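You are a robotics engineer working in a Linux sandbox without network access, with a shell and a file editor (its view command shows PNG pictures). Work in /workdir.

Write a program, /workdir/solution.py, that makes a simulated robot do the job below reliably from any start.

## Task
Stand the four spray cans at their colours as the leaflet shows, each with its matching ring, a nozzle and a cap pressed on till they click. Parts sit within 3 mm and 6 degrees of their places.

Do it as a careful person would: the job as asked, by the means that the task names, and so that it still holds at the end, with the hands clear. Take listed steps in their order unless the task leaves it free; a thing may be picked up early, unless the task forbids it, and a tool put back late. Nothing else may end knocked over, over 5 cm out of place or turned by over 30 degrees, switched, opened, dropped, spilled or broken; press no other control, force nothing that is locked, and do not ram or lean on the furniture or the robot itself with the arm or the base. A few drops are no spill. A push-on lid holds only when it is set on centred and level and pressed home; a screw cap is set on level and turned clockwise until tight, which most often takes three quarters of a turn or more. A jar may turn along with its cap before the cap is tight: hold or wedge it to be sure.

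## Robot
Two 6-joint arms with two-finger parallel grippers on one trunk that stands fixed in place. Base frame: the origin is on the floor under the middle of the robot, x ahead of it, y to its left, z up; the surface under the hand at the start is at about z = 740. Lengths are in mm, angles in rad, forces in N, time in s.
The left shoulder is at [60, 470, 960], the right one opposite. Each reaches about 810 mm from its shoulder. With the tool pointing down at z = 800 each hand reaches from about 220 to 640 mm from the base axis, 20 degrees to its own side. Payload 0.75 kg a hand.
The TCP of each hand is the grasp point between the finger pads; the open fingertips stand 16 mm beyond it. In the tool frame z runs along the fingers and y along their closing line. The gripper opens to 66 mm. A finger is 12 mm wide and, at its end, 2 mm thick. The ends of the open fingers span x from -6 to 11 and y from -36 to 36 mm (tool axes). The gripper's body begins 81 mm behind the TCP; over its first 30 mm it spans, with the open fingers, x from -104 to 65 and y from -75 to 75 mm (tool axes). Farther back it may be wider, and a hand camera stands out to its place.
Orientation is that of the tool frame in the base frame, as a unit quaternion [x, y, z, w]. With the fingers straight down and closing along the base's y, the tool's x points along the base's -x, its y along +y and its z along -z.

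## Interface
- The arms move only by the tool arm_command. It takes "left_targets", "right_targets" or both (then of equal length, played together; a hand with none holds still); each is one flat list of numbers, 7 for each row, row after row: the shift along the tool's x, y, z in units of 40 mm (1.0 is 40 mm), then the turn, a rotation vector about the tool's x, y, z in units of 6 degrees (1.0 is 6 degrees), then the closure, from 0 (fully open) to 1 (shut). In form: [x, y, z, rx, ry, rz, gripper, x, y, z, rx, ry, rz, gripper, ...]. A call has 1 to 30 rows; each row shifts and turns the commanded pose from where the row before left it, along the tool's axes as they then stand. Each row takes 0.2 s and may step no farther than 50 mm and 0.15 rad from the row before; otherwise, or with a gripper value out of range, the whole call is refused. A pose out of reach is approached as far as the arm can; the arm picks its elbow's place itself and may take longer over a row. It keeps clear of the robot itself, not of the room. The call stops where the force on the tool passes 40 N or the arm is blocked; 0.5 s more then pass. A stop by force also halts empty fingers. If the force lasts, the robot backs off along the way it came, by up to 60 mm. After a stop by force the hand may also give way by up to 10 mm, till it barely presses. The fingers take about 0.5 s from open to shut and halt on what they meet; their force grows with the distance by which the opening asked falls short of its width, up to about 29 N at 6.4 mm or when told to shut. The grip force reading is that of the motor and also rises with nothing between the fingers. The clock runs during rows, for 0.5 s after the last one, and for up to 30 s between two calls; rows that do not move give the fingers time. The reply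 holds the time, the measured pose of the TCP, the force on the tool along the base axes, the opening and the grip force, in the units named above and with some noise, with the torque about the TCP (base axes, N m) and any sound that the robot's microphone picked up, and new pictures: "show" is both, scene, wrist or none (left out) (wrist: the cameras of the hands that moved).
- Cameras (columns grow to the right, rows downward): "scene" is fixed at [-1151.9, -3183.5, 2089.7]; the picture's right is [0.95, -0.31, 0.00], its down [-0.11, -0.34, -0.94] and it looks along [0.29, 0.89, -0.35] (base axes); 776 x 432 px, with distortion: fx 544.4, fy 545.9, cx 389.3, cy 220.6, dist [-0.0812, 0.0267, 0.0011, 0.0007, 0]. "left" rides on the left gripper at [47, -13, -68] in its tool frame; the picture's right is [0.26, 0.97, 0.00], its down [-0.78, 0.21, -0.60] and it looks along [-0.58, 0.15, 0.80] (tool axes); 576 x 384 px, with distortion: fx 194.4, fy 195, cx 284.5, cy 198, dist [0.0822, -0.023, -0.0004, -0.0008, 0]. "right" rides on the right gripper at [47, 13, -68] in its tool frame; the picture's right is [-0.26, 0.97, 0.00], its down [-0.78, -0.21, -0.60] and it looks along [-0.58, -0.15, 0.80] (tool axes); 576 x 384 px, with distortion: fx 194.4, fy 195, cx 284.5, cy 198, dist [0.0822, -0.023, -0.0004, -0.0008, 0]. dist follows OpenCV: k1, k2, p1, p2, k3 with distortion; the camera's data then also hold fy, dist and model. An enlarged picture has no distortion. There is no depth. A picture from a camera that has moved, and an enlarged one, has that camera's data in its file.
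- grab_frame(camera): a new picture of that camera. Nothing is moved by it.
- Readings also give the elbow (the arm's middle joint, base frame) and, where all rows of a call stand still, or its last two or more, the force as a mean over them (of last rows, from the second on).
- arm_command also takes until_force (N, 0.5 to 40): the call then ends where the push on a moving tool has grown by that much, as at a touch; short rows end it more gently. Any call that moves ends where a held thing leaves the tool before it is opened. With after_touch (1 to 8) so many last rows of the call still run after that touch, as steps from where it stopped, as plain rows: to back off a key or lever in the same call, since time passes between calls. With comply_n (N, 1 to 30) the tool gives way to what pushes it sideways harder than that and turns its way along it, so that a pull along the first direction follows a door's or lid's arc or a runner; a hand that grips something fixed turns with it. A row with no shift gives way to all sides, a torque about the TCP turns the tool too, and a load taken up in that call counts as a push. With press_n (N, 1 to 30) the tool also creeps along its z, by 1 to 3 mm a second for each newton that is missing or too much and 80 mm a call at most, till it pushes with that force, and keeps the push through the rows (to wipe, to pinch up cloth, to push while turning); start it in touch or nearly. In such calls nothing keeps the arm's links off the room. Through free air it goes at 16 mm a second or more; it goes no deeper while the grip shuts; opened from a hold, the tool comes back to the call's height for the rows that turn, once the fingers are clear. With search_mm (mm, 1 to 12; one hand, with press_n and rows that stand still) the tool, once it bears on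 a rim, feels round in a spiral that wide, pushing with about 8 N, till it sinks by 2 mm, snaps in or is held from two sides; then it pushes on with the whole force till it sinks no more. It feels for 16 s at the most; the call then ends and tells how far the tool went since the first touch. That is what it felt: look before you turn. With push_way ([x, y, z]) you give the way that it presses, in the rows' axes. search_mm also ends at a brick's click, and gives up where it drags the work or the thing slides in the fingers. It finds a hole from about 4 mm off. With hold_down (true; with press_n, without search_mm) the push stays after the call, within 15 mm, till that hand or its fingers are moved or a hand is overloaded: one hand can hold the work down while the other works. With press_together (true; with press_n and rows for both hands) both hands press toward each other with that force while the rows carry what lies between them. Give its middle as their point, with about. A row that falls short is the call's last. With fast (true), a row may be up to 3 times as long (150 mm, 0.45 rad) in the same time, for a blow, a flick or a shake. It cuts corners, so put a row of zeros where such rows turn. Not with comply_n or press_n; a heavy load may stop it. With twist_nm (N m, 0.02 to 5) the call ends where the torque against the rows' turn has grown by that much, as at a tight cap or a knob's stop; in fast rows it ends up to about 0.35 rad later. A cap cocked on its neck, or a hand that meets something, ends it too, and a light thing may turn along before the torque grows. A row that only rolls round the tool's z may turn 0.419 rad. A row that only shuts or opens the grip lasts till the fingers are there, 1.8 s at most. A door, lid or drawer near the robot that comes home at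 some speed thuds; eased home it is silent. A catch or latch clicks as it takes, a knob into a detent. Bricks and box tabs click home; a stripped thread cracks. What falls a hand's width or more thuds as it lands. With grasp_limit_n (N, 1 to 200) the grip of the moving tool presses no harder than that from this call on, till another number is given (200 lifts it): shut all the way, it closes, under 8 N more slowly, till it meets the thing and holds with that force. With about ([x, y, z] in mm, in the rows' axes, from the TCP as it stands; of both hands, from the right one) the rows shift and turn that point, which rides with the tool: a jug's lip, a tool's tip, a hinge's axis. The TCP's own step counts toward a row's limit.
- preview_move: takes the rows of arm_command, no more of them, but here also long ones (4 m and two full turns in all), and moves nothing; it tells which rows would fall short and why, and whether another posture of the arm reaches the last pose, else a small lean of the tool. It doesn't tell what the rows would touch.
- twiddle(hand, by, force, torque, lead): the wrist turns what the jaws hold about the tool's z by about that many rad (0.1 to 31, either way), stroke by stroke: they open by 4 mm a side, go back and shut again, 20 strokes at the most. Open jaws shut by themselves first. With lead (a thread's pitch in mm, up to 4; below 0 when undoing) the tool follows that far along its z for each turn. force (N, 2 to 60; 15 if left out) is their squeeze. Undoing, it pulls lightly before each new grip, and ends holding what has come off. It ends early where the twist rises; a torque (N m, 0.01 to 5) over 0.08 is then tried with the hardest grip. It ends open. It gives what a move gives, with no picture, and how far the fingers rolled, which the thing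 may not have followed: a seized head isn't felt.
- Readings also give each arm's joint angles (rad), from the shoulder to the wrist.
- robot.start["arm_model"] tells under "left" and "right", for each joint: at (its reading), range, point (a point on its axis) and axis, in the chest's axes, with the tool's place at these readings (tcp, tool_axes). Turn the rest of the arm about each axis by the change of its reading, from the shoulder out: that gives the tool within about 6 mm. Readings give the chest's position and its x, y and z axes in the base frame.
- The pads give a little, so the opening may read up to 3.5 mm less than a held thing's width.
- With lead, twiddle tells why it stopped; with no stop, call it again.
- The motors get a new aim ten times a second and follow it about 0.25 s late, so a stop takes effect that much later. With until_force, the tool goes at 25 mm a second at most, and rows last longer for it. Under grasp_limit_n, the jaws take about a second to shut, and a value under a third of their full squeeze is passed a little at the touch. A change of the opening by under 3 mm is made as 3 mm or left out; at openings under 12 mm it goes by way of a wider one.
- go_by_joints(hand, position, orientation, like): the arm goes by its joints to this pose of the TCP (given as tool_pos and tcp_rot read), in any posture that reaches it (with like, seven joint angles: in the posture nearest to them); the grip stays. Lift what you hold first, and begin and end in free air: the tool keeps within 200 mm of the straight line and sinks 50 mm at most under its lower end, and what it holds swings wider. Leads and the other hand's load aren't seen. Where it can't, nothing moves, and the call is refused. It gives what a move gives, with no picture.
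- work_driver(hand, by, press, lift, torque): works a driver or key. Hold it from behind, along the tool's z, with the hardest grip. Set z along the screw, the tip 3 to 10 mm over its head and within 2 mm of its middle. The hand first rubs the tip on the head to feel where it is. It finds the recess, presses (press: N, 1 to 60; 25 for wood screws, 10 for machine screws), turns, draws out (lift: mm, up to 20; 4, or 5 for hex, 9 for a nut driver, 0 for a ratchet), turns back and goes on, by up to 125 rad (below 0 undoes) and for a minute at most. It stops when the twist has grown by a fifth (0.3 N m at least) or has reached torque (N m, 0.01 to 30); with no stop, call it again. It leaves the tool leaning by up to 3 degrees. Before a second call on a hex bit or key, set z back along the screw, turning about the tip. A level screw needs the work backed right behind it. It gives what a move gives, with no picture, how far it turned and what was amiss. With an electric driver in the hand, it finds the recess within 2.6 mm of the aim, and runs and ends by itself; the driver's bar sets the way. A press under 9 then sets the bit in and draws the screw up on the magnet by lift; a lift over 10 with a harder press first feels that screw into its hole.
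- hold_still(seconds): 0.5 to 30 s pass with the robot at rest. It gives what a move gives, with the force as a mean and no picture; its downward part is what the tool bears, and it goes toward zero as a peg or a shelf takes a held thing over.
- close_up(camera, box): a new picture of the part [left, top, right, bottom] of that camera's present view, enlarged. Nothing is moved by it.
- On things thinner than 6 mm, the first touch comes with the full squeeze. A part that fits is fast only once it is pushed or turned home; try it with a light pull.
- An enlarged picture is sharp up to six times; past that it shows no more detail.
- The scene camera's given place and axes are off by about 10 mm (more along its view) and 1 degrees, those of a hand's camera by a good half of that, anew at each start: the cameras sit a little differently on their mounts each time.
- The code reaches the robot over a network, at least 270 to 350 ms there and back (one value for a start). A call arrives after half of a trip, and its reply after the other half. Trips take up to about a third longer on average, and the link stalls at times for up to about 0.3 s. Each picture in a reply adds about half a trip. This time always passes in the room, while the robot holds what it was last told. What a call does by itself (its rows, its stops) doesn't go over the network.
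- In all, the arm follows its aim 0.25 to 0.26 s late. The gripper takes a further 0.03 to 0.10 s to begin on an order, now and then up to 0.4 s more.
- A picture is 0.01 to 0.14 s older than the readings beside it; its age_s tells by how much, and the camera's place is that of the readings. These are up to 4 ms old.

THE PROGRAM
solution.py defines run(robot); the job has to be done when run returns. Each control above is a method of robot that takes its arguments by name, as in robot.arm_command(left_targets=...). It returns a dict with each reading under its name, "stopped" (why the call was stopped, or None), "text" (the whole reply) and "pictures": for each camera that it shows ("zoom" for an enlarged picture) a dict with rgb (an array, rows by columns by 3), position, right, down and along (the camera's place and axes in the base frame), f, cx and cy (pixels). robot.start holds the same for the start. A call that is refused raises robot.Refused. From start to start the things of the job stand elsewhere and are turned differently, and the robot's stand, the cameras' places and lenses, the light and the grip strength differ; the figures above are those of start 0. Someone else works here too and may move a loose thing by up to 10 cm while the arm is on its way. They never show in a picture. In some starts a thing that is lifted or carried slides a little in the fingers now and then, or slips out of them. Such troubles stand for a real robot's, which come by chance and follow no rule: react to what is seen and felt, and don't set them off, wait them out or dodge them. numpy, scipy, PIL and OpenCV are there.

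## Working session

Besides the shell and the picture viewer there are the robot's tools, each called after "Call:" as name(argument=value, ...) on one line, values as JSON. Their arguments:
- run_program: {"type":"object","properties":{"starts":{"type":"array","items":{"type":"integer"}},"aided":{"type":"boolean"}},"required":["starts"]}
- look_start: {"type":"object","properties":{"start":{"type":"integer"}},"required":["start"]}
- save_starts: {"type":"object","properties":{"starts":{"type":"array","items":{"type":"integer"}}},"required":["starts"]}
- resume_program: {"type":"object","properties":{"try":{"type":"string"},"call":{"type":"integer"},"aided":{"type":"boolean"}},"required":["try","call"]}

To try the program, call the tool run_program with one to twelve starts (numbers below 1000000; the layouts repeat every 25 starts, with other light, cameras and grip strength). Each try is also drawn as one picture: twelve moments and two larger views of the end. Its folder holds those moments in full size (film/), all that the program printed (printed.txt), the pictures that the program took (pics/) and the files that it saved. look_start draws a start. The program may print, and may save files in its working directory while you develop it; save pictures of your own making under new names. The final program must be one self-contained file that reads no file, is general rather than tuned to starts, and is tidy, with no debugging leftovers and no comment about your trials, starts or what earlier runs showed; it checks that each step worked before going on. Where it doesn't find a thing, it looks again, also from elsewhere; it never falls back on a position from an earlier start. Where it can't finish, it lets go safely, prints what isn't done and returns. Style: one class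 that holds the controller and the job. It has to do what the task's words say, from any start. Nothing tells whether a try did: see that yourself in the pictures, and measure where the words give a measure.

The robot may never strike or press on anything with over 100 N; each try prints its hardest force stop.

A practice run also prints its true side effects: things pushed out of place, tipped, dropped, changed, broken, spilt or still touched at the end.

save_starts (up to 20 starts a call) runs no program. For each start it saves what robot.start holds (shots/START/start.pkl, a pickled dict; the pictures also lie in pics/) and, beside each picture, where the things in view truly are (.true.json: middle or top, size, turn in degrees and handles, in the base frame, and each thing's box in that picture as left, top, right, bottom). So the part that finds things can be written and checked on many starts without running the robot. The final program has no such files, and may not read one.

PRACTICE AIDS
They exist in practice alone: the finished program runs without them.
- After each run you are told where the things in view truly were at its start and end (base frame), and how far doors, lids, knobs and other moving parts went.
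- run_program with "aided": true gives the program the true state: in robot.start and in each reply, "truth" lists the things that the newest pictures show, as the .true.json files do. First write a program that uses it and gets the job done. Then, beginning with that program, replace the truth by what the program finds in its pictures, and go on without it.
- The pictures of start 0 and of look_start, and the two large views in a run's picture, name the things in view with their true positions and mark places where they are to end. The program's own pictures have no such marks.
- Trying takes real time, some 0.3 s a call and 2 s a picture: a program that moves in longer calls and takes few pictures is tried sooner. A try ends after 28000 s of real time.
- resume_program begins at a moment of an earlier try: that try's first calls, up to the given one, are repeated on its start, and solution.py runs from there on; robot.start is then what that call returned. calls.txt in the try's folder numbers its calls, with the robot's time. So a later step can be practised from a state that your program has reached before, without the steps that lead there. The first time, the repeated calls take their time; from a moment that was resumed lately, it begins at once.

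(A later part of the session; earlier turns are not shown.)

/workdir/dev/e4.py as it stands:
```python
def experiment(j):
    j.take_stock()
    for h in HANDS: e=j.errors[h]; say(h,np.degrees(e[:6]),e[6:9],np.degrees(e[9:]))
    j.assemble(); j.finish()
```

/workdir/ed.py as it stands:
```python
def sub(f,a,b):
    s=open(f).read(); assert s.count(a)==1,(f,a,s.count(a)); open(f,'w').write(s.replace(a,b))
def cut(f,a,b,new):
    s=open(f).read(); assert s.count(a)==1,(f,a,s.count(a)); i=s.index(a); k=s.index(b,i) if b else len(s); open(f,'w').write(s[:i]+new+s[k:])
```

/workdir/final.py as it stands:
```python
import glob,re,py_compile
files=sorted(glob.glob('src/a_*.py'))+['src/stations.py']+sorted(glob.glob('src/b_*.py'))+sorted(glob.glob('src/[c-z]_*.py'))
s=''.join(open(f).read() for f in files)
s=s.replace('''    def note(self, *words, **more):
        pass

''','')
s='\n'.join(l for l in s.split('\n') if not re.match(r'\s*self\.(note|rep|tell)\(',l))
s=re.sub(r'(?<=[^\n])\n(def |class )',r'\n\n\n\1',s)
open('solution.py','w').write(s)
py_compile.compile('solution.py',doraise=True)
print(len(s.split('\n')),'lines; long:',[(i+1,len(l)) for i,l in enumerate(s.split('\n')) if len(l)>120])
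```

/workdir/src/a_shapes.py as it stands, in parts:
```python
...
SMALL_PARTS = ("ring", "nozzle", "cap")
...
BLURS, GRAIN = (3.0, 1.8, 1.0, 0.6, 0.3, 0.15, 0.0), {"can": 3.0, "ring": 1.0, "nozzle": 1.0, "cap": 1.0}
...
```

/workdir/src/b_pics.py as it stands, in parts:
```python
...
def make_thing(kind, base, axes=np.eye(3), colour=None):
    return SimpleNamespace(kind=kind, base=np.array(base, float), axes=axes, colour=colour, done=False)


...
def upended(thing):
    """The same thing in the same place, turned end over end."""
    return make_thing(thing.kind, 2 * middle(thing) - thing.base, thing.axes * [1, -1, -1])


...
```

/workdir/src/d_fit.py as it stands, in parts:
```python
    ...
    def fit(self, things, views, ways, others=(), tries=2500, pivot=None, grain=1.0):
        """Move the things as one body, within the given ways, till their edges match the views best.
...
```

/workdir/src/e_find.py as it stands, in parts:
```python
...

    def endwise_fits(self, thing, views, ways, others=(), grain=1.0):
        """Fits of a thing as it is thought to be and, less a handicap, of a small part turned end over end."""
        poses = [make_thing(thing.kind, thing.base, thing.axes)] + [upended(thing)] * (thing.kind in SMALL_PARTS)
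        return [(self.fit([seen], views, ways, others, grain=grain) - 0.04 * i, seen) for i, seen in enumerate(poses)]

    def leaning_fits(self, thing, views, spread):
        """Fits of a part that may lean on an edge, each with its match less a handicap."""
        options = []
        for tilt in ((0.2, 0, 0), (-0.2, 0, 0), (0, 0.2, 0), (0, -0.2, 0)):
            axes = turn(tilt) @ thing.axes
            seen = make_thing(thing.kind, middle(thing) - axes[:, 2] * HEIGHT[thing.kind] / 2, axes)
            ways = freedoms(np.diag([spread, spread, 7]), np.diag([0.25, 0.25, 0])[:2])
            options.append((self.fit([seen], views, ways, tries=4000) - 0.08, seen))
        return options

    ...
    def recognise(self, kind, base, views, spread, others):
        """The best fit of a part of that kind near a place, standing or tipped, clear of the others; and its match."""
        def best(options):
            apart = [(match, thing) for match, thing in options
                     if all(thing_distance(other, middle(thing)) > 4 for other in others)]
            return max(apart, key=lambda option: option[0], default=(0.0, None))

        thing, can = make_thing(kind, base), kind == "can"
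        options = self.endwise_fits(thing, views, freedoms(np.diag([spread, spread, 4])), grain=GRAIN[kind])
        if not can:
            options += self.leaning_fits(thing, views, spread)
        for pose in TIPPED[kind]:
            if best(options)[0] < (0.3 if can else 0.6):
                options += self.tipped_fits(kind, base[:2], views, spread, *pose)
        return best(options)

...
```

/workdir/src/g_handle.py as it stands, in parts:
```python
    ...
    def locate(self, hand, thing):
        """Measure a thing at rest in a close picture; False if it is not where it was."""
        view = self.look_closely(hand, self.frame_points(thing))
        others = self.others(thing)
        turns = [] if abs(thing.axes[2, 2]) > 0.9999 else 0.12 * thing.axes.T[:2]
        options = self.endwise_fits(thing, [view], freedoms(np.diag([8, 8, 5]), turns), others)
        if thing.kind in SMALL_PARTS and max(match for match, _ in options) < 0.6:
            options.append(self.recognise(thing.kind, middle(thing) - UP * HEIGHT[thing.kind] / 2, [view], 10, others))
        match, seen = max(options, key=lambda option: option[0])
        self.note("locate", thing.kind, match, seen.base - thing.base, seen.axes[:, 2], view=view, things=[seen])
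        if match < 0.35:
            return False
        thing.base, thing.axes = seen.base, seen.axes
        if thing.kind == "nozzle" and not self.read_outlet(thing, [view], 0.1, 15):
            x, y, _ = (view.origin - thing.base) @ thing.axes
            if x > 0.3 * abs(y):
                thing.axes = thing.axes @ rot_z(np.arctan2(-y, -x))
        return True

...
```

```bash
cd /workdir; python3 - <<'E'
from ed import *
f='src/e_find.py'
cut(f,'    def endwise_fits(','    def leaning_fits','''    def endwise_fits(self, thing, views, ways, handicap, others=(), grain=1.0):
        """Fits of a thing as it is thought to be and, less a handicap, of a small part turned end over end."""
        poses = [make_thing(thing.kind, thing.base, thing.axes)] + [upended(thing)] * (thing.kind in SMALL_PARTS)
        return [(self.fit([seen], views, ways, others, grain=grain) - handicap * i, seen)
                for i, seen in enumerate(poses)]

''')
sub(f,'spread, 4])), grain=GRAIN[kind])','spread, 4])), 0.1, grain=GRAIN[kind])')
sub('src/g_handle.py','turns), others)','turns), 0.04, others)')
E
python3 final.py; ./mk.sh dev/e4.py; rm -f runs/00*/views.pkl runs/01[0-6]*/views.pkl
```

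```text
1467 lines; long: [(1121, 121)]
```

Call:
run_program(starts=[28,29,31,32,33,35,36,37], aided=true)

```text
start 28: the program ran to its end; ended at 1905 s after 957 calls; force stops 0; side effects: none; picture: runs/028_start28/film.png
truly, at the start (base frame, mm): can stand middle [587.0, -47.0, 764.0], turned -89.0 degrees; red spray can middle [445.0, 204.0, 813.0], turned -112.0 degrees; yellow spray can middle [584.0, 432.0, 766.0], turned -176.0 degrees; green spray can middle [659.0, 194.0, 813.0], turned 167.0 degrees; red colour ring middle [482.0, -90.0, 754.0], turned -89.0 degrees; white nozzle middle [413.0, 39.0, 755.0], turned 78.0 degrees; black safety cap middle [493.0, -296.0, 763.0], turned 56.0 degrees; yellow colour ring middle [451.0, 115.0, 754.0], turned -111.0 degrees; white nozzle middle [429.0, -43.0, 755.0], turned -94.0 degrees; black safety cap middle [528.0, -429.0, 763.0], turned -25.0 degrees; green colour ring middle [496.0, -208.0, 754.0], turned -94.0 degrees; white nozzle middle [405.0, -79.0, 755.0], turned -89.0 degrees; black safety cap middle [679.0, -308.0, 763.0], turned -140.0 degrees; blue colour ring middle [481.0, -7.0, 754.0], turned -89.0 degrees; white nozzle middle [406.0, -139.0, 755.0], turned -89.0 degrees; black safety cap middle [647.0, -377.0, 763.0], turned 160.0 degrees
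truly, at the end (base frame, mm): can stand middle [587.0, -48.0, 764.0], turned -89.0 degrees; red spray can middle [595.0, 72.0, 823.0], turned 169.0 degrees; yellow spray can middle [596.0, -8.0, 823.0], turned 3.0 degrees; green spray can middle [597.0, -88.0, 823.0], turned 180.0 degrees; blue spray can middle [598.0, -167.0, 823.0], turned -103.0 degrees; black safety cap middle [596.0, -8.0, 890.0], turned 78.0 degrees; yellow colour ring middle [596.0, -8.0, 870.0], turned -122.0 degrees; black safety cap middle [597.0, -88.0, 890.0], turned 99.0 degrees; green colour ring middle [597.0, -88.0, 870.0], turned -32.0 degrees; white nozzle middle [597.0, -88.0, 890.0], turned -87.0 degrees; black safety cap middle [679.0, -309.0, 763.0], turned -140.0 degrees; blue colour ring middle [598.0, -167.0, 870.0], turned -108.0 degrees
Not done: cap at blue
stacks {'red': 4, 'yellow': 4, 'green': 4, 'blue': 3} cpu 489

start 29: the program ran to its end; ended at 1525 s after 793 calls; force stops 0; side effects: none; picture: runs/028_start29/film.png
truly, at the start (base frame, mm): can stand middle [443.0, 100.0, 764.0], turned -91.0 degrees; red spray can middle [376.0, 345.0, 813.0], turned -91.0 degrees; yellow spray can middle [412.0, 441.0, 813.0], turned -114.0 degrees; green spray can middle [510.0, 330.0, 813.0], turned 170.0 degrees; blue spray can middle [299.0, 388.0, 813.0], turned -110.0 degrees; red colour ring middle [338.0, 60.0, 754.0], turned -91.0 degrees; black safety cap middle [297.0, -180.0, 763.0], turned -36.0 degrees; yellow colour ring middle [309.0, 243.0, 754.0], turned -85.0 degrees; black safety cap middle [370.0, -224.0, 763.0], turned -91.0 degrees; green colour ring middle [332.0, -41.0, 754.0], turned -74.0 degrees; black safety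 cap middle [433.0, -128.0, 763.0], turned -127.0 degrees; blue colour ring middle [324.0, 140.0, 754.0], turned -55.0 degrees; white nozzle middle [260.0, 12.0, 755.0], turned -91.0 degrees; black safety cap middle [469.0, -309.0, 759.0], turned -22.0 degrees; custom can board middle [373.0, 100.0, 744.0], turned -91.0 degrees; custom can leaflet middle [656.0, 85.0, 873.0], turned -91.0 degrees
truly, at the end (base frame, mm): can stand middle [444.0, 99.0, 764.0], turned -91.0 degrees; red spray can middle [456.0, 219.0, 823.0], turned -121.0 degrees; yellow spray can middle [455.0, 139.0, 823.0], turned -176.0 degrees; green spray can middle [453.0, 60.0, 823.0], turned 139.0 degrees; blue spray can middle [452.0, -21.0, 823.0], turned -80.0 degrees; red colour ring middle [456.0, 219.0, 870.0], turned -61.0 degrees; black safety cap middle [453.0, 60.0, 890.0], turned -97.0 degrees; yellow colour ring middle [455.0, 139.0, 870.0], turned -85.0 degrees; green colour ring middle [453.0, 60.0, 870.0], turned -65.0 degrees; black safety cap middle [452.0, -21.0, 890.0], turned -88.0 degrees; blue colour ring middle [452.0, -21.0, 870.0], turned 15.0 degrees; black safety cap middle [456.0, 219.0, 890.0], turned 164.0 degrees
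All four cans are complete.
stacks {'red': 4, 'yellow': 4, 'green': 4, 'blue': 4} cpu 115

start 31: the program ran to its end; ended at 1597 s after 834 calls; force stops 0; side effects: none; picture: runs/028_start31/film.png
truly, at the start (base frame, mm): can stand middle [440.0, 50.0, 764.0], turned -90.0 degrees; red spray can middle [304.0, 248.0, 813.0], turned 104.0 degrees; yellow spray can middle [449.0, 540.0, 766.0], turned -1.0 degrees; green spray can middle [453.0, 262.0, 813.0], turned -172.0 degrees; blue spray can middle [349.0, 428.0, 813.0], turned -150.0 degrees; red colour ring middle [335.0, 9.0, 754.0], turned -90.0 degrees; black safety cap middle [293.0, -225.0, 763.0], turned 23.0 degrees; yellow colour ring middle [335.0, 175.0, 754.0], turned -90.0 degrees; black safety cap middle [405.0, -271.0, 763.0], turned -136.0 degrees; green colour ring middle [324.0, -67.0, 754.0], turned -36.0 degrees; black safety cap middle [433.0, -169.0, 763.0], turned 110.0 degrees; blue colour ring middle [335.0, 92.0, 754.0], turned -90.0 degrees; black safety cap middle [440.0, -356.0, 759.0], turned -21.0 degrees; custom can board middle [370.0, 50.0, 744.0], turned -90.0 degrees; custom can leaflet middle [664.0, 70.0, 873.0], turned -89.0 degrees
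truly, at the end (base frame, mm): can stand middle [441.0, 49.0, 764.0], turned -90.0 degrees; red spray can middle [451.0, 169.0, 823.0], turned 93.0 degrees; yellow spray can middle [451.0, 88.0, 823.0], turned -117.0 degrees; green spray can middle [451.0, 9.0, 823.0], turned 137.0 degrees; blue spray can middle [450.0, -71.0, 823.0], turned -155.0 degrees; red colour ring middle [451.0, 169.0, 870.0], turned -71.0 degrees; black safety cap middle [451.0, 88.0, 890.0], turned -74.0 degrees; yellow colour ring middle [451.0, 88.0, 870.0], turned -53.0 degrees; green colour ring middle [451.0, 9.0, 870.0], turned -29.0 degrees; blue colour ring middle [450.0, -71.0, 870.0], turned -86.0 degrees; black safety cap middle [451.0, 169.0, 890.0], turned 155.0 degrees
All four cans are complete.
stacks {'red': 4, 'yellow': 4, 'green': 4, 'blue': 4} cpu 117

start 32: the program ran to its end; ended at 1595 s after 795 calls; force stops 0; side effects: none; picture: runs/028_start32/film.png
truly, at the start (base frame, mm): can stand middle [599.0, 39.0, 764.0], turned -90.0 degrees; red spray can middle [470.0, 249.0, 813.0], turned -97.0 degrees; green spray can middle [600.0, 270.0, 813.0], turned -37.0 degrees; blue spray can middle [452.0, 383.0, 813.0], turned -2.0 degrees; red colour ring middle [494.0, -2.0, 754.0], turned -90.0 degrees; white nozzle middle [418.0, 130.0, 755.0], turned -90.0 degrees; black safety cap middle [501.0, -232.0, 763.0], turned -73.0 degrees; yellow colour ring middle [495.0, 164.0, 754.0], turned -90.0 degrees; white nozzle middle [418.0, 70.0, 755.0], turned -90.0 degrees; black safety cap middle [559.0, -302.0, 763.0], turned 99.0 degrees; green colour ring middle [469.0, -128.0, 754.0], turned 50.0 degrees; white nozzle middle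 [419.0, 33.0, 755.0], turned -78.0 degrees; black safety cap middle [652.0, -178.0, 763.0], turned -108.0 degrees; blue colour ring middle [495.0, 81.0, 754.0], turned -90.0 degrees; white nozzle middle [417.0, -50.0, 755.0], turned -90.0 degrees; black safety cap middle [618.0, -366.0, 759.0], turned -23.0 degrees
truly, at the end (base frame, mm): can stand middle [599.0, 39.0, 764.0], turned -90.0 degrees; red spray can middle [610.0, 158.0, 823.0], turned -145.0 degrees; yellow spray can middle [610.0, 79.0, 823.0], turned -8.0 degrees; green spray can middle [609.0, -1.0, 823.0], turned -7.0 degrees; blue spray can middle [607.0, -82.0, 823.0], turned -11.0 degrees; red colour ring middle [610.0, 158.0, 870.0], turned -72.0 degrees; white nozzle middle [610.0, 158.0, 890.0], turned -91.0 degrees; black safety cap middle [607.0, -82.0, 890.0], turned 25.0 degrees; yellow colour ring middle [610.0, 79.0, 870.0], turned -159.0 degrees; black safety cap middle [610.0, 79.0, 890.0], turned 120.0 degrees; black safety cap middle [610.0, 158.0, 890.0], turned -37.0 degrees
All four cans are complete.
stacks {'red': 4, 'yellow': 4, 'green': 4, 'blue': 4} cpu 157

start 33: the program ran to its end; ended at 1527 s after 755 calls; force stops 0; side effects: none; picture: runs/028_start33/film.png
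truly, at the start (base frame, mm): can stand middle [540.0, -50.0, 764.0], turned -90.0 degrees; red spray can middle [470.0, 195.0, 813.0], turned -90.0 degrees; yellow spray can middle [569.0, 430.0, 766.0], turned -175.0 degrees; green spray can middle [603.0, 199.0, 813.0], turned 98.0 degrees; blue spray can middle [461.0, 447.0, 766.0], turned -2.0 degrees; red colour ring middle [435.0, -91.0, 754.0], turned -90.0 degrees; white nozzle middle [377.0, 15.0, 755.0], turned 164.0 degrees; black safety cap middle [487.0, -287.0, 763.0], turned 30.0 degrees; yellow colour ring middle [392.0, 147.0, 754.0], turned -40.0 degrees; white nozzle middle [358.0, -20.0, 755.0], turned -90.0 degrees; black safety cap middle [476.0, -354.0, 763.0], turned 44.0 degrees; green colour ring middle [431.0, -196.0, 754.0], turned -135.0 degrees; white nozzle middle [358.0, -80.0, 755.0], turned -90.0 degrees; black safety cap middle [624.0, -290.0, 763.0], turned -95.0 degrees; blue colour ring middle [435.0, -8.0, 754.0], turned -90.0 degrees; white nozzle middle [358.0, -140.0, 755.0], turned -90.0 degrees
truly, at the end (base frame, mm): can stand middle [540.0, -50.0, 764.0], turned -90.0 degrees; red spray can middle [550.0, 69.0, 823.0], turned -129.0 degrees; yellow spray can middle [549.0, -10.0, 823.0], turned 21.0 degrees; green spray can middle [549.0, -91.0, 823.0], turned 58.0 degrees; blue spray can middle [549.0, -170.0, 823.0], turned -132.0 degrees; red colour ring middle [550.0, 69.0, 870.0], turned -69.0 degrees; black safety cap middle [549.0, -10.0, 890.0], turned 120.0 degrees; yellow colour ring middle [549.0, -10.0, 870.0], turned -129.0 degrees; black safety cap middle [549.0, -91.0, 890.0], turned 16.0 degrees; green colour ring middle [549.0, -91.0, 870.0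], turned -177.0 degrees; black safety cap middle [550.0, 69.0, 890.0], turned -74.0 degrees; blue colour ring middle [549.0, -170.0, 870.0], turned -108.0 degrees; white nozzle middle [549.0, -170.0, 890.0], turned -89.0 degrees; black safety cap middle [549.0, -170.0, 890.0], turned -144.0 degrees
All four cans are complete.
stacks {'red': 4, 'yellow': 4, 'green': 4, 'blue': 4} cpu 252

start 35: the program ran to its end; ended at 1566 s after 800 calls; force stops 0; side effects: none; picture: runs/028_start35/film.png
truly, at the start (base frame, mm): can stand middle [591.0, -48.0, 764.0], turned -91.0 degrees; red spray can middle [527.0, 199.0, 813.0], turned -91.0 degrees; yellow spray can middle [594.0, 448.0, 766.0], turned -179.0 degrees; green spray can middle [654.0, 231.0, 813.0], turned -119.0 degrees; blue spray can middle [435.0, 374.0, 805.0], turned 175.0 degrees; red colour ring middle [466.0, -87.0, 754.0], turned -107.0 degrees; white nozzle middle [419.0, 36.0, 755.0], turned 115.0 degrees; black safety cap middle [449.0, -322.0, 763.0], turned 39.0 degrees; yellow colour ring middle [444.0, 121.0, 754.0], turned -33.0 degrees; white nozzle middle [410.0, -13.0, 755.0], turned -91.0 degrees; black safety cap middle [526.0, -360.0, 763.0], turned -68.0 degrees; green colour ring middle [458.0, -209.0, 754.0], turned 63.0 degrees; white nozzle middle [408.0, -73.0, 755.0], turned -91.0 degrees; black safety cap middle [639.0, -300.0, 763.0], turned -19.0 degrees; blue colour ring middle [487.0, -3.0, 754.0], turned -91.0 degrees; white nozzle middle [407.0, -133.0, 755.0], turned -91.0 degrees
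truly, at the end (base frame, mm): can stand middle [591.0, -48.0, 764.0], turned -91.0 degrees; red spray can middle [603.0, 72.0, 823.0], turned -53.0 degrees; yellow spray can middle [602.0, -8.0, 823.0], turned 60.0 degrees; green spray can middle [600.0, -88.0, 823.0], turned -152.0 degrees; blue spray can middle [597.0, -168.0, 823.0], turned 113.0 degrees; red colour ring middle [603.0, 72.0, 870.0], turned -108.0 degrees; black safety cap middle [603.0, 72.0, 890.0], turned 6.0 degrees; yellow colour ring middle [602.0, -8.0, 870.0], turned -56.0 degrees; black safety cap middle [600.0, -88.0, 890.0], turned 52.0 degrees; green colour ring middle [600.0, -88.0, 870.0], turned 144.0 degrees; black safety cap middle [602.0, -8.0, 890.0], turned 50.0 degrees; blue colour ring middle [597.0, -168.0, 870.0], turned -110.0 degrees; white nozzle middle [597.0, -168.0, 890.0], turned -90.0 degrees; black safety cap middle [597.0, -168.0, 890.0], turned -123.0 degrees
All four cans are complete.
stacks {'red': 4, 'yellow': 4, 'green': 4, 'blue': 4} cpu 352

start 36: the program ran to its end; ended at 1396 s after 721 calls; force stops 0; side effects: none; picture: runs/028_start36/film.png
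truly, at the start (base frame, mm): can stand middle [532.0, -57.0, 764.0], turned -91.0 degrees; red spray can middle [347.0, 163.0, 813.0], turned 66.0 degrees; yellow spray can middle [481.0, 276.0, 813.0], turned 108.0 degrees; green spray can middle [526.0, 170.0, 813.0], turned 172.0 degrees; blue spray can middle [343.0, 434.0, 766.0], turned 180.0 degrees; red colour ring middle [385.0, -91.0, 754.0], turned -90.0 degrees; white nozzle middle [308.0, 40.0, 755.0], turned -90.0 degrees; black safety cap middle [371.0, -319.0, 763.0], turned -80.0 degrees; yellow colour ring middle [385.0, 75.0, 754.0], turned -90.0 degrees; white nozzle middle [318.0, -15.0, 755.0], turned 29.0 degrees; black safety cap middle [420.0, -375.0, 763.0], turned -90.0 degrees; green colour ring middle [366.0, -210.0, 754.0], turned -62.0 degrees; white nozzle middle [316.0, -90.0, 755.0], turned -57.0 degrees; black safety cap middle [568.0, -292.0, 763.0], turned -19.0 degrees; blue colour ring middle [408.0, -6.0, 754.0], turned 95.0 degrees; white nozzle middle [308.0, -140.0, 755.0], turned -90.0 degrees
truly, at the end (base frame, mm): can stand middle [532.0, -57.0, 764.0], turned -91.0 degrees; red spray can middle [543.0, 62.0, 823.0], turned 36.0 degrees; yellow spray can middle [542.0, -18.0, 823.0], turned 168.0 degrees; green spray can middle [541.0, -97.0, 823.0], turned 112.0 degrees; blue spray can middle [539.0, -177.0, 823.0], turned -64.0 degrees; red colour ring middle [543.0, 62.0, 870.0], turned -90.0 degrees; white nozzle middle [543.0, 62.0, 890.0], turned -92.0 degrees; black safety cap middle [543.0, 62.0, 890.0], turned -59.0 degrees; white nozzle middle [542.0, -18.0, 890.0], turned -89.0 degrees; black safety cap middle [541.0, -97.0, 890.0], turned 9.0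 degrees; green colour ring middle [541.0, -97.0, 870.0], turned -11.0 degrees; white nozzle middle [541.0, -97.0, 890.0], turned -90.0 degrees; blue colour ring middle [539.0, -177.0, 870.0], turned 74.0 degrees; white nozzle middle [539.0, -177.0, 890.0], turned -90.0 degrees; black safety cap middle [539.0, -177.0, 890.0], turned -48.0 degrees
All four cans are complete.
stacks {'red': 4, 'yellow': 4, 'green': 4, 'blue': 4} cpu 116

start 37: the program ran to its end; ended at 1432 s after 713 calls; force stops 0; side effects: none; picture: runs/028_start37/film.png
truly, at the start (base frame, mm): can stand middle [490.0, 0.0, 764.0], turned -90.0 degrees; red spray can middle [382.0, 216.0, 813.0], turned -59.0 degrees; yellow spray can middle [491.0, 288.0, 813.0], turned 99.0 degrees; green spray can middle [571.0, 262.0, 813.0], turned 63.0 degrees; blue spray can middle [362.0, 365.0, 813.0], turned 17.0 degrees; red colour ring middle [368.0, -73.0, 754.0], turned -70.0 degrees; white nozzle middle [308.0, 90.0, 755.0], turned -90.0 degrees; black safety cap middle [472.0, -216.0, 763.0], turned 18.0 degrees; yellow colour ring middle [385.0, 125.0, 754.0], turned -90.0 degrees; white nozzle middle [308.0, 30.0, 755.0], turned -90.0 degrees; black safety cap middle [420.0, -325.0, 763.0], turned -90.0 degrees; green colour ring middle [350.0, -184.0, 754.0], turned 36.0 degrees; white nozzle middle [308.0, -30.0, 755.0], turned -90.0 degrees; black safety cap middle [542.0, -225.0, 763.0], turned -54.0 degrees; blue colour ring middle [385.0, 42.0, 754.0], turned -90.0 degrees; white nozzle middle [308.0, -90.0, 755.0], turned -90.0 degrees
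truly, at the end (base frame, mm): can stand middle [490.0, 0.0, 764.0], turned -90.0 degrees; red spray can middle [499.0, 120.0, 823.0], turned -70.0 degrees; yellow spray can middle [500.0, 39.0, 823.0], turned 60.0 degrees; green spray can middle [500.0, -40.0, 823.0], turned 64.0 degrees; blue spray can middle [499.0, -120.0, 823.0], turned -11.0 degrees; green colour ring middle [500.0, -40.0, 870.0], turned 84.0 degrees; black safety cap middle [500.0, -40.0, 890.0], turned -73.0 degrees; blue colour ring middle [499.0, -120.0, 870.0], turned -110.0 degrees; white nozzle middle [499.0, -120.0, 890.0], turned -89.0 degrees; black safety cap middle [499.0, -120.0, 890.0], turned -167.0 degrees
All four cans are complete.
stacks {'red': 4, 'yellow': 4, 'green': 4, 'blue': 4} cpu 156
```

```bash
cd /workdir; ls; ls runs | tail -20; cat sum.sh; ./sum.sh runs/028_start28
```

```text
__pycache__
dev
ed.py
final.py
lay.py
mk.sh
mont.py
pics
runs
seg.sh
shots
solution.py
src
start0
sum.sh
026_start2
026_start22
026_start23
026_start24
027_start25
027_start26
027_start27
027_start28
027_start29
027_start30
027_start31
027_start52
028_start28
028_start29
028_start31
028_start32
028_start33
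028_start35
028_start36
028_start37
#!/bin/bash
# one line per run: kind(lean)xhovers for each move, plus events
for r in "$@"; do echo -n "$(basename $r): "; awk '/PLAN/&&!/NO PLAN/{if(k)printf "%s%s/%d ",k,l,h; k=substr($4,1,3); if($NF=="False")k=k">"; l=$9; h=0} /^hover/{h++} /pick (gone|missed|turned)/{k=k"!"$4} /delivered False/{k=k"!FAIL"} /STOPPED/{k=k"!STOP"} /DROPPED/{k=k"!DROP"} /ROWS swing/{k=k"~"} /NO PLAN/{printf "NOPLAN-%s-%s ",$5,$6} /missing \[\(/{printf "MISSING "} /Traceback/{printf "CRASH "} /thud/{k=k"!thud"} /out of reach/{k=k"!reach"} END{printf "%s%s/%d\n",k,l,h}' $r/log.txt; done
028_start28: MISSING MISSING MISSING can62/1 can44/1 can>44/0 can80/1 can>5/0 can80/1 rin44/1 rin44/1 rin38/1 rin32/1 noz50/1 noz>5/0 noz44/1 noz44/1 noz32/1 cap50/1 cap>25/0 cap44/1 NOPLAN-cap-blue MISSING NOPLAN-cap-blue NOPLAN-cap-blue MISSING NOPLAN-cap-blue cap44/1
```

```bash
cd /workdir; wc -l src/*; cat src/a_head.py src/a_shapes.py src/stations.py src/b_geo.py src/b_pics.py
```

```text
   31 src/a_head.py
   77 src/a_shapes.py
   28 src/b_geo.py
  137 src/b_pics.py
  307 src/c_arm.py
   68 src/d_fit.py
  215 src/e_find.py
  191 src/f_plan.py
  291 src/g_handle.py
  121 src/h_job.py
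    8 src/stations.py
   12 src/z_run.py
 1486 total
"""Stand four spray cans in their stand and press a ring, a nozzle and a cap on each."""
from contextlib import suppress
from itertools import product
from types import SimpleNamespace

import cv2
import numpy as np
from scipy.spatial import ConvexHull
from scipy.spatial.transform import Rotation

HANDS = ("left", "right")
SIDE = {"left": 1, "right": -1}
UP = np.array([0.0, 0.0, 1.0])

# Arm (mm, rad). Joints: waist, shoulder, elbow, forearm roll, wrist pitch, wrist roll.
UPPER_ARM = np.array([59.55, 0.0, 300.0])
FOREARM, WRIST_TO_TCP = 300.0, 199.7
FRICTION = np.radians([0.2, 1.05, 0.5, 0.2, 0.33, 0.3])
CREEP_TIME = np.array([1.0, 30.0, 5.0, 1.5, 1.5, 1.0])
SAG = np.array([0.0, 0.32, 0.18, 1.5, 0.7, 0.0]) * 1e-2
CALIBRATION_SPREAD = np.r_[np.radians([1, 0.6, 0.8, 2, 2, 2]), 6, 6, 8, np.radians([0.6] * 3)]

JOINT_LOW, JOINT_HIGH = np.array([-2.0, -1.6, 0.1, -2.5, -1.6, -2.65]), np.array([2.0, 1.12, 2.9, 2.5, 2.05, 2.65])
ROBOT_FRONT, ROBOT_TOP = 188.0, 835.0
PARKING = np.array([290.0, 480.0, 1040.0])

# One finger in the tool frame, y counted from its inner face: a roomy outline, and the faces of a close one.
FINGER = np.array([[0, 0, 16.5], [11, 0, 16.5], [0, 2.5, 16.5], [11, 2.5, 16.5], [25, -1, -48],
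                   [25, 26, -45], [-27, -1, -52], [-27, 24, -52], [24, 27, -64], [-27, -1, -75]], float)
FINGER_FACES = ConvexHull([[0, 0, 15.5], [10, 0, 15.5], [0, 2, 15.5], [10, 2, 15.5], [22, 3, -45], [22, 25, -45],
                           [-17, 3, -45], [-17, 24, -45], [24, 27, -64], [-24, 3, -75]]).equations

# Turned shapes, from their underside up: solid bands (inner radius, outer radius, bottom, top)
# and the circles (radius, height) that show as edges.
BANDS = {
    "can": [(0, 25.8, 0, 106.3), (0, 20, 106.3, 111), (0, 16.2, 116.2, 124.2), (0, 15, 111, 125), (0, 2, 125, 131)],
    "ring": [(22.4, 25.9, 0, 8), (16.6, 23.4, 5.5, 9.6), (16.6, 20.9, 9.6, 11.2)],
    "nozzle": [(0, 7.5, 0, 13.8), (0, 6.5, 13.8, 14.9)],
    "cap": [(16.5, 18.6, 0, 28.4), (0, 17.1, 27.5, 30)],
    "socket": [(26.6, 31, 0, 20.6), (28.4, 30.5, 20.6, 22.4)],
}
CIRCLES = {
    "can": [(25.8, 0), (25.8, 24.6), (25.8, 67.6), (25.8, 101.8), (25.8, 106.3), (21.8, 106.3), (16, 116.2),
            (16.2, 124.2), (14.9, 125.1), (2, 130.6)],
    "ring": [(22.4, 0), (25.9, 0), (25.9, 8), (20.9, 11.2), (16.6, 11.2), (16.6, 5.5)],
    "nozzle": [(2.8, 0), (7.5, 0), (7.5, 13.8), (6.5, 14.9)],
    "cap": [(16.5, 0), (18.6, 0), (18.6, 28.4), (17.1, 30)],
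    "socket": [(26.6, 20.6), (31, 22)],
}
RADIUS = {kind: bands[0][1] for kind, bands in BANDS.items()}
HEIGHT = {kind: bands[-1][3] for kind, bands in BANDS.items()}
SMALL_PARTS = ("ring", "nozzle", "cap")
COLOURS = ("red", "yellow", "green", "blue")
WOOD = np.array([205.0, 180.0, 135.0])
TABLE_TOP, BOARD_SIZE, BOARD_THICKNESS, PLATE_TOP = 740.0, (320, 780), 8.0, 18.0
LEAFLET_GAP, LEAFLET_LEAN, LEAFLET_ROOM = 20.0, np.radians(26), np.array([120.0, 560.0, 305.0])
SOCKET_PITCH, TAG_TO_SOCKET, TAG_SIZE, CAN_BAND_HEIGHT = 80.0, 44.0, (22, 66), 46.0

# The map of the table seen from above: its cell size and the x and y of its cells.
CELL = 2.0
MAP = np.dstack(np.meshgrid(np.arange(190, 790, CELL), np.arange(-660, 700, CELL), indexing="ij"))

# Shapes are fitted on pictures that are blurred less and less (mm); the search for a part begins at its grain.
BLURS, GRAIN = (3.0, 1.8, 1.0, 0.6, 0.3, 0.15, 0.0), {"can": 3.0, "ring": 1.0, "nozzle": 1.0, "cap": 1.0}

# How well a part has to match the viewing stations' pictures, and how it may have come to rest other than upright:
# its tilt, how far that may be off (rad) and how much higher than the ground it may be (mm).
CONVINCING = {"can": 0.27, "ring": 0.32, "nozzle": 0.34, "cap": 0.34}
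LYING, PROPPED, PERCHED = (np.pi / 2, 0.0, 0), (1.45, 0.4, 18), (0.2, 0.25, 18)
TIPPED = {"can": (LYING, PROPPED, PERCHED), "ring": (), "nozzle": (LYING,), "cap": (LYING,)}

# How each kind of part is handled, in the leaflet's order (mm, N):
#   holds        points of the pads (tool frame) that may go on the part's axis, each with its height over the
#                part's underside; the first is the usual one
#   rise, slack  how far over a grasp the hand looks at the part, and how much it may miss the grasp's height
#   seat         how high the part's underside ends above that of the socket or can that takes it
#   overlap, aim how far above the seat the two first meet, and how well they have to be in line there
#   click        how far above the seat the part rests before it is pressed, and forces, the pushes then tried
HANDLING = {
    "can": SimpleNamespace(holds=[((4, 0, 0), 80), ((5, 0, 8), 80), ((5, 0, 8), 60), ((5, 0, 8), 42), ((5, 0, 8), 97)],
                           rise=78, slack=3.0, seat=0.0, overlap=22.5, aim=1.2),
    "ring": SimpleNamespace(holds=[((7, 0, 12.5), 7.7), ((7, 0, 12.5), 3.2)],
                            rise=26, slack=1.0, seat=105.8, overlap=19.5, aim=1.2,
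                            click=2.5, forces=(12, 20, 27, 32, 37, 42, 47, 52)),
    "nozzle": SimpleNamespace(holds=[((7, 0, 12.5), 9), ((7, 0, 13), 11.5), ((7, 0, 13), 6)],
                              rise=26, slack=1.3, seat=125.5, overlap=5.5, aim=0.7,
                              click=4.0, forces=(8, 12, 16, 20, 25, 27)),
    "cap": SimpleNamespace(holds=[((5, 0, 7), 20), ((6, 0, 11), 24), ((6, 0, 11), 10)],
                           rise=36, slack=2.5, seat=117.0, overlap=23.5, aim=1.2,
                           click=3.0, forces=(12, 18, 24, 30, 36, 42)),
}
CAN_MASS = 0.2
OUTLET, OUTLET_HALF_WIDTH = np.array([7.9, 0.0, 10.3]), 19

# The fingers' lean from a part's axis and their heading round it (degrees); flat leans serve lying parts only.
LEANS, FLAT_LEANS = (5, 15, 25, 32, 38, 44, 50, 56, 62, 70), (80, 90, 105, 120, 132, 140)
HEADINGS = np.arange(0, 360, 10)
TURNED = (HEADINGS[:, None] + HEADINGS) % 360 // 10
# A held nozzle's outlet has to face the hand's own camera, or else away from it, to be shown to the other hand.
OFF_CAMERA = np.abs(HEADINGS - 180)
FACING_COST = np.where(OFF_CAMERA <= 60, (np.maximum(OFF_CAMERA - 30, 0) / 20) ** 2, np.inf)
AVERTED_COST = np.where(OFF_CAMERA >= 140, 4 + ((OFF_CAMERA - 180) / 20) ** 2, np.inf)
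SHOWING_PLACE, SHOWING_DISTANCE = np.array([330.0, 0.0, 900.0]), 170.0
# A part is carried low and slowly (mm a row), by way of a place to one side if need be, to just before the stand.
CARRY_PACE, PORCHES = 14.0, (95, 125, 155)
DETOURS = sorted(np.mgrid[-160:161:40, -160:161:40].reshape(2, -1).T, key=np.linalg.norm)
# A part that does not go in is tried this much farther from the camera, which tells distance least well, and aside.
AIM_OFFSETS = ((0.3, 0), (1.9, 0), (-1.3, 0), (0.3, 1.5), (0.3, -1.5), (3.5, 0), (-2.9, 0), (0.3, 0))

# Viewing stations of the left hand (mirrored for the right): x, y, z, heading, lean, roll.
STATIONS = [(330, 500, 1010, 0, -12, 15), (470, 520, 990, -10, -20, 0), (400, 420, 1010, -20, 5, 45),
            (500, 330, 1000, -20, -15, -10), (300, 330, 970, -70, 25, -75), (400, 250, 1000, -30, 0, -30),
            (500, 200, 990, 0, 35, 20), (430, 130, 980, -35, -5, 5), (470, 50, 960, -65, 45, -20),
            (330, 60, 980, -20, 5, -20), (290, 110, 980, -20, -25, 0), (270, 160, 1020, 25, 25, 45),
            (260, 170, 970, -90, -12, 0), (240, 330, 990, -40, 10, 30), (280, 400, 1000, 60, -10, 0)]
SURVEY_SHIFTS = ((0, 0, 0), (85, -30, 10), (-30, 110, 20))


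def rot_y(angle):
    c, s = np.cos(angle), np.sin(angle)
    return np.array([[c, 0, s], [0, 1, 0], [-s, 0, c]])


def rot_z(angle):
    c, s = np.cos(angle), np.sin(angle)
    return np.array([[c, -s, 0], [s, c, 0], [0, 0, 1]])


def turn(vector):
    return Rotation.from_rotvec(vector).as_matrix()


def turn_between(a, b):
    """Rotation vector, in the base frame, that takes orientation a to b."""
    return Rotation.from_matrix(b @ a.T).as_rotvec()


def unit(v):
    return v / np.maximum(np.linalg.norm(v, axis=-1, keepdims=True), 1e-9)


def tool_axes(heading, lean, roll=0.0):
    """Tool orientation with the fingers leaning from straight down toward a heading (degrees)."""
    return rot_z(np.radians(heading)) @ rot_y(np.radians(180 - lean)) @ rot_z(np.radians(roll))
def edge_field(rgb):
    """Edges as vectors at twice their angle, about 1 long whatever the contrast."""
    soft = cv2.GaussianBlur(np.sqrt(rgb.astype(np.float32)), (0, 0), 0.8)
    gx, gy = cv2.Sobel(soft, -1, 1, 0), cv2.Sobel(soft, -1, 0, 1)
    add = np.ones((1, 3), np.float32)
    along, across = cv2.transform(gx * gx - gy * gy, add), cv2.transform(2 * gx * gy, add)
    strength = np.sqrt(cv2.magnitude(along, across)) + 1e-3
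    level = 2 * strength * (cv2.GaussianBlur(strength, (0, 0), 3) + max(np.median(strength[::4, ::4]), 0.3))
    return np.dstack([along / level, across / level])


def sample(image, pixels):
    flat = np.asarray(pixels, np.float32).reshape(-1, pixels.shape[-2], 2)
    return cv2.remap(image, flat, None, cv2.INTER_LINEAR).reshape(pixels.shape[:-1] + image.shape[2:])


def hidden_by(thing, points, eye):
    """Which points the thing hides from the eye."""
    start = (points - thing.base) @ thing.axes
    way = (eye - thing.base) @ thing.axes - start
    nearest = -(start[:, :2] * way[:, :2]).sum(1) / ((way[:, :2] ** 2).sum(1) + 1e-9)
    hidden = np.zeros(len(points), bool)
    for inner, outer, bottom, top in BANDS[thing.kind]:
        ends = (np.array([[bottom + 0.2], [top - 0.2]]) - start[:, 2]) / (way[:, 2] + 1e-9)
        first, last = np.clip(np.sort(ends, axis=0), 0, 1)
        radii = [np.linalg.norm(start[:, :2] + t[:, None] * way[:, :2], axis=1)
                 for t in (np.clip(nearest, first, last), first, last)]
        hidden |= (last > first) & (radii[0] < outer - 0.3) & (np.maximum(radii[1], radii[2]) > inner + 0.3)
    return hidden


def outline(thing, eye, step=2.0):
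    """Points on the edges that the thing shows to the eye, and the directions of these edges."""
    points, tangents = [], []
    for radius, height in CIRCLES[thing.kind]:
        angle = np.linspace(0, 2 * np.pi, int(np.clip(2 * np.pi * radius / step, 10, 64)), endpoint=False)
        points.append(np.c_[radius * np.cos(angle), radius * np.sin(angle), np.full(len(angle), height)])
        tangents.append(np.c_[-np.sin(angle), np.cos(angle), 0 * angle])
    x, y, _ = (eye - thing.base) @ thing.axes
    for _, radius, bottom, top in BANDS[thing.kind]:
        if 5 < top - bottom and radius < np.hypot(x, y) and any(abs(radius - r) < 0.01 for r, _ in CIRCLES[thing.kind]):
            height = np.linspace(bottom, top, int(np.clip((top - bottom) / step * 1.5, 4, 30)) + 2)[1:-1]
            for side in (1, -1):
                angle = np.arctan2(y, x) + side * np.arccos(radius / np.hypot(x, y))
                points.append(radius * np.array([np.cos(angle), np.sin(angle), 0]) + np.outer(height, UP))
                tangents.append(np.tile(UP, (len(height), 1)))
    points, tangents = thing.base + np.vstack(points) @ thing.axes.T, np.vstack(tangents) @ thing.axes.T
    shown = ~hidden_by(thing, points, eye)
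    return points[shown], tangents[shown]


def make_thing(kind, base, axes=np.eye(3), colour=None):
    return SimpleNamespace(kind=kind, base=np.array(base, float), axes=axes, colour=colour, done=False)


def middle(thing):
    return thing.base + thing.axes[:, 2] * HEIGHT[thing.kind] / 2


def upended(thing):
    """The same thing in the same place, turned end over end."""
    return make_thing(thing.kind, 2 * middle(thing) - thing.base, thing.axes * [1, -1, -1])


def freedoms(shifts=(), turns=()):
    """The ways a thing may lie off its expected pose, as rows of a shift (mm) and a turn (rad)."""
    return np.array([np.r_[s, 0, 0, 0] for s in shifts] + [np.r_[0, 0, 0, t] for t in turns], float)


def ramp(value, low, high):
    return np.clip((value - low) / (high - low), 0, 1)


def tints(rgb, wood):
    """How much each pixel has of each colour that matters, from 0 to 1, judged against the board's wood."""
    r, g, b = np.moveaxis(rgb * (WOOD / wood), -1, 0)
    top = np.maximum(np.maximum(r, g), b)
    scale = np.maximum(top, 70)
    least = np.minimum(np.minimum(r, g), b)
    around = cv2.medianBlur(np.minimum(least, 255).astype(np.uint8), 25)
    return {"red": ramp((r - np.maximum(g, b)) / scale, 0.25, 0.42),
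            "yellow": ramp((np.minimum(r, g) - b) / scale, 0.36, 0.48),
            "green": ramp((g - np.maximum(r, b)) / scale, 0.1, 0.25),
            "blue": ramp((b - np.maximum(r, g)) / scale, 0.14, 0.26),
            "white": ramp(least / np.maximum(around, 90), 1.1, 1.3) * ramp(least / scale, 0.72, 0.84),
            "dark": ramp(top, 95, 70),
            "wood": ramp((r - b) / scale, 0.12, 0.2)}


def spots(mask, zone, patch, surround, count):
    """The places in a zone of the map where the mask best fills one range of radii and leaves another empty."""
    radius = np.hypot(*np.mgrid[-30:31, -30:31]) * CELL
    inside, outside = ((low <= radius) & (radius <= high) for low, high in (patch, surround))
    match = cv2.filter2D(mask.astype(np.float32), -1, inside / inside.sum() - outside / outside.sum())
    found = []
    while len(found) < count and match.max() > 0.2:
        peak = np.unravel_index(match.argmax(), match.shape)
        found += [MAP[peak]] * bool(zone[peak])
        match[np.linalg.norm(MAP - MAP[peak], axis=2) < 1.5 * patch[1] + 5] = 0
    return found


def blobs(mask):
    """The map points of each connected patch of the mask, largest first."""
    _, labels, stats, _ = cv2.connectedComponentsWithStats((mask > 0.5).astype(np.uint8))
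    order = np.argsort(-stats[1:, cv2.CC_STAT_AREA])[:12] + 1
    return [MAP[labels == label] for label in order]


def extents(points):
    """The width and length of the rectangle that is spread as the points are."""
    return np.sqrt(12 * np.abs(np.linalg.eigvalsh(np.cov(points.T, bias=True))))


def make_slab(centre, axes, size):
    return SimpleNamespace(centre=np.array(centre, float), axes=axes, half=np.array(size) / 2)


def slab_distance(slab, points):
    beyond = np.abs((points - slab.centre) @ slab.axes) - slab.half
    return np.linalg.norm(np.maximum(beyond, 0), axis=-1) + np.minimum(beyond.max(-1), 0)


def thing_distance(thing, points):
    local = (points - thing.base) @ thing.axes
    radius, height = np.hypot(local[..., 0], local[..., 1]), local[..., 2]
    return np.min([np.hypot(np.maximum(radius - outer, 0), np.maximum(np.abs(height - top / 2) - top / 2, 0))
                   for _, outer, _, top in BANDS[thing.kind][::2]], axis=0)


def hull_points(kind):
    """Points round a part, in its own frame."""
    angle = np.linspace(0, 2 * np.pi, 12, endpoint=False)
    return np.vstack([np.c_[outer * np.cos(angle), outer * np.sin(angle), np.full(12, z)]
                      for _, outer, bottom, top in BANDS[kind] for z in (bottom, top)])
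```

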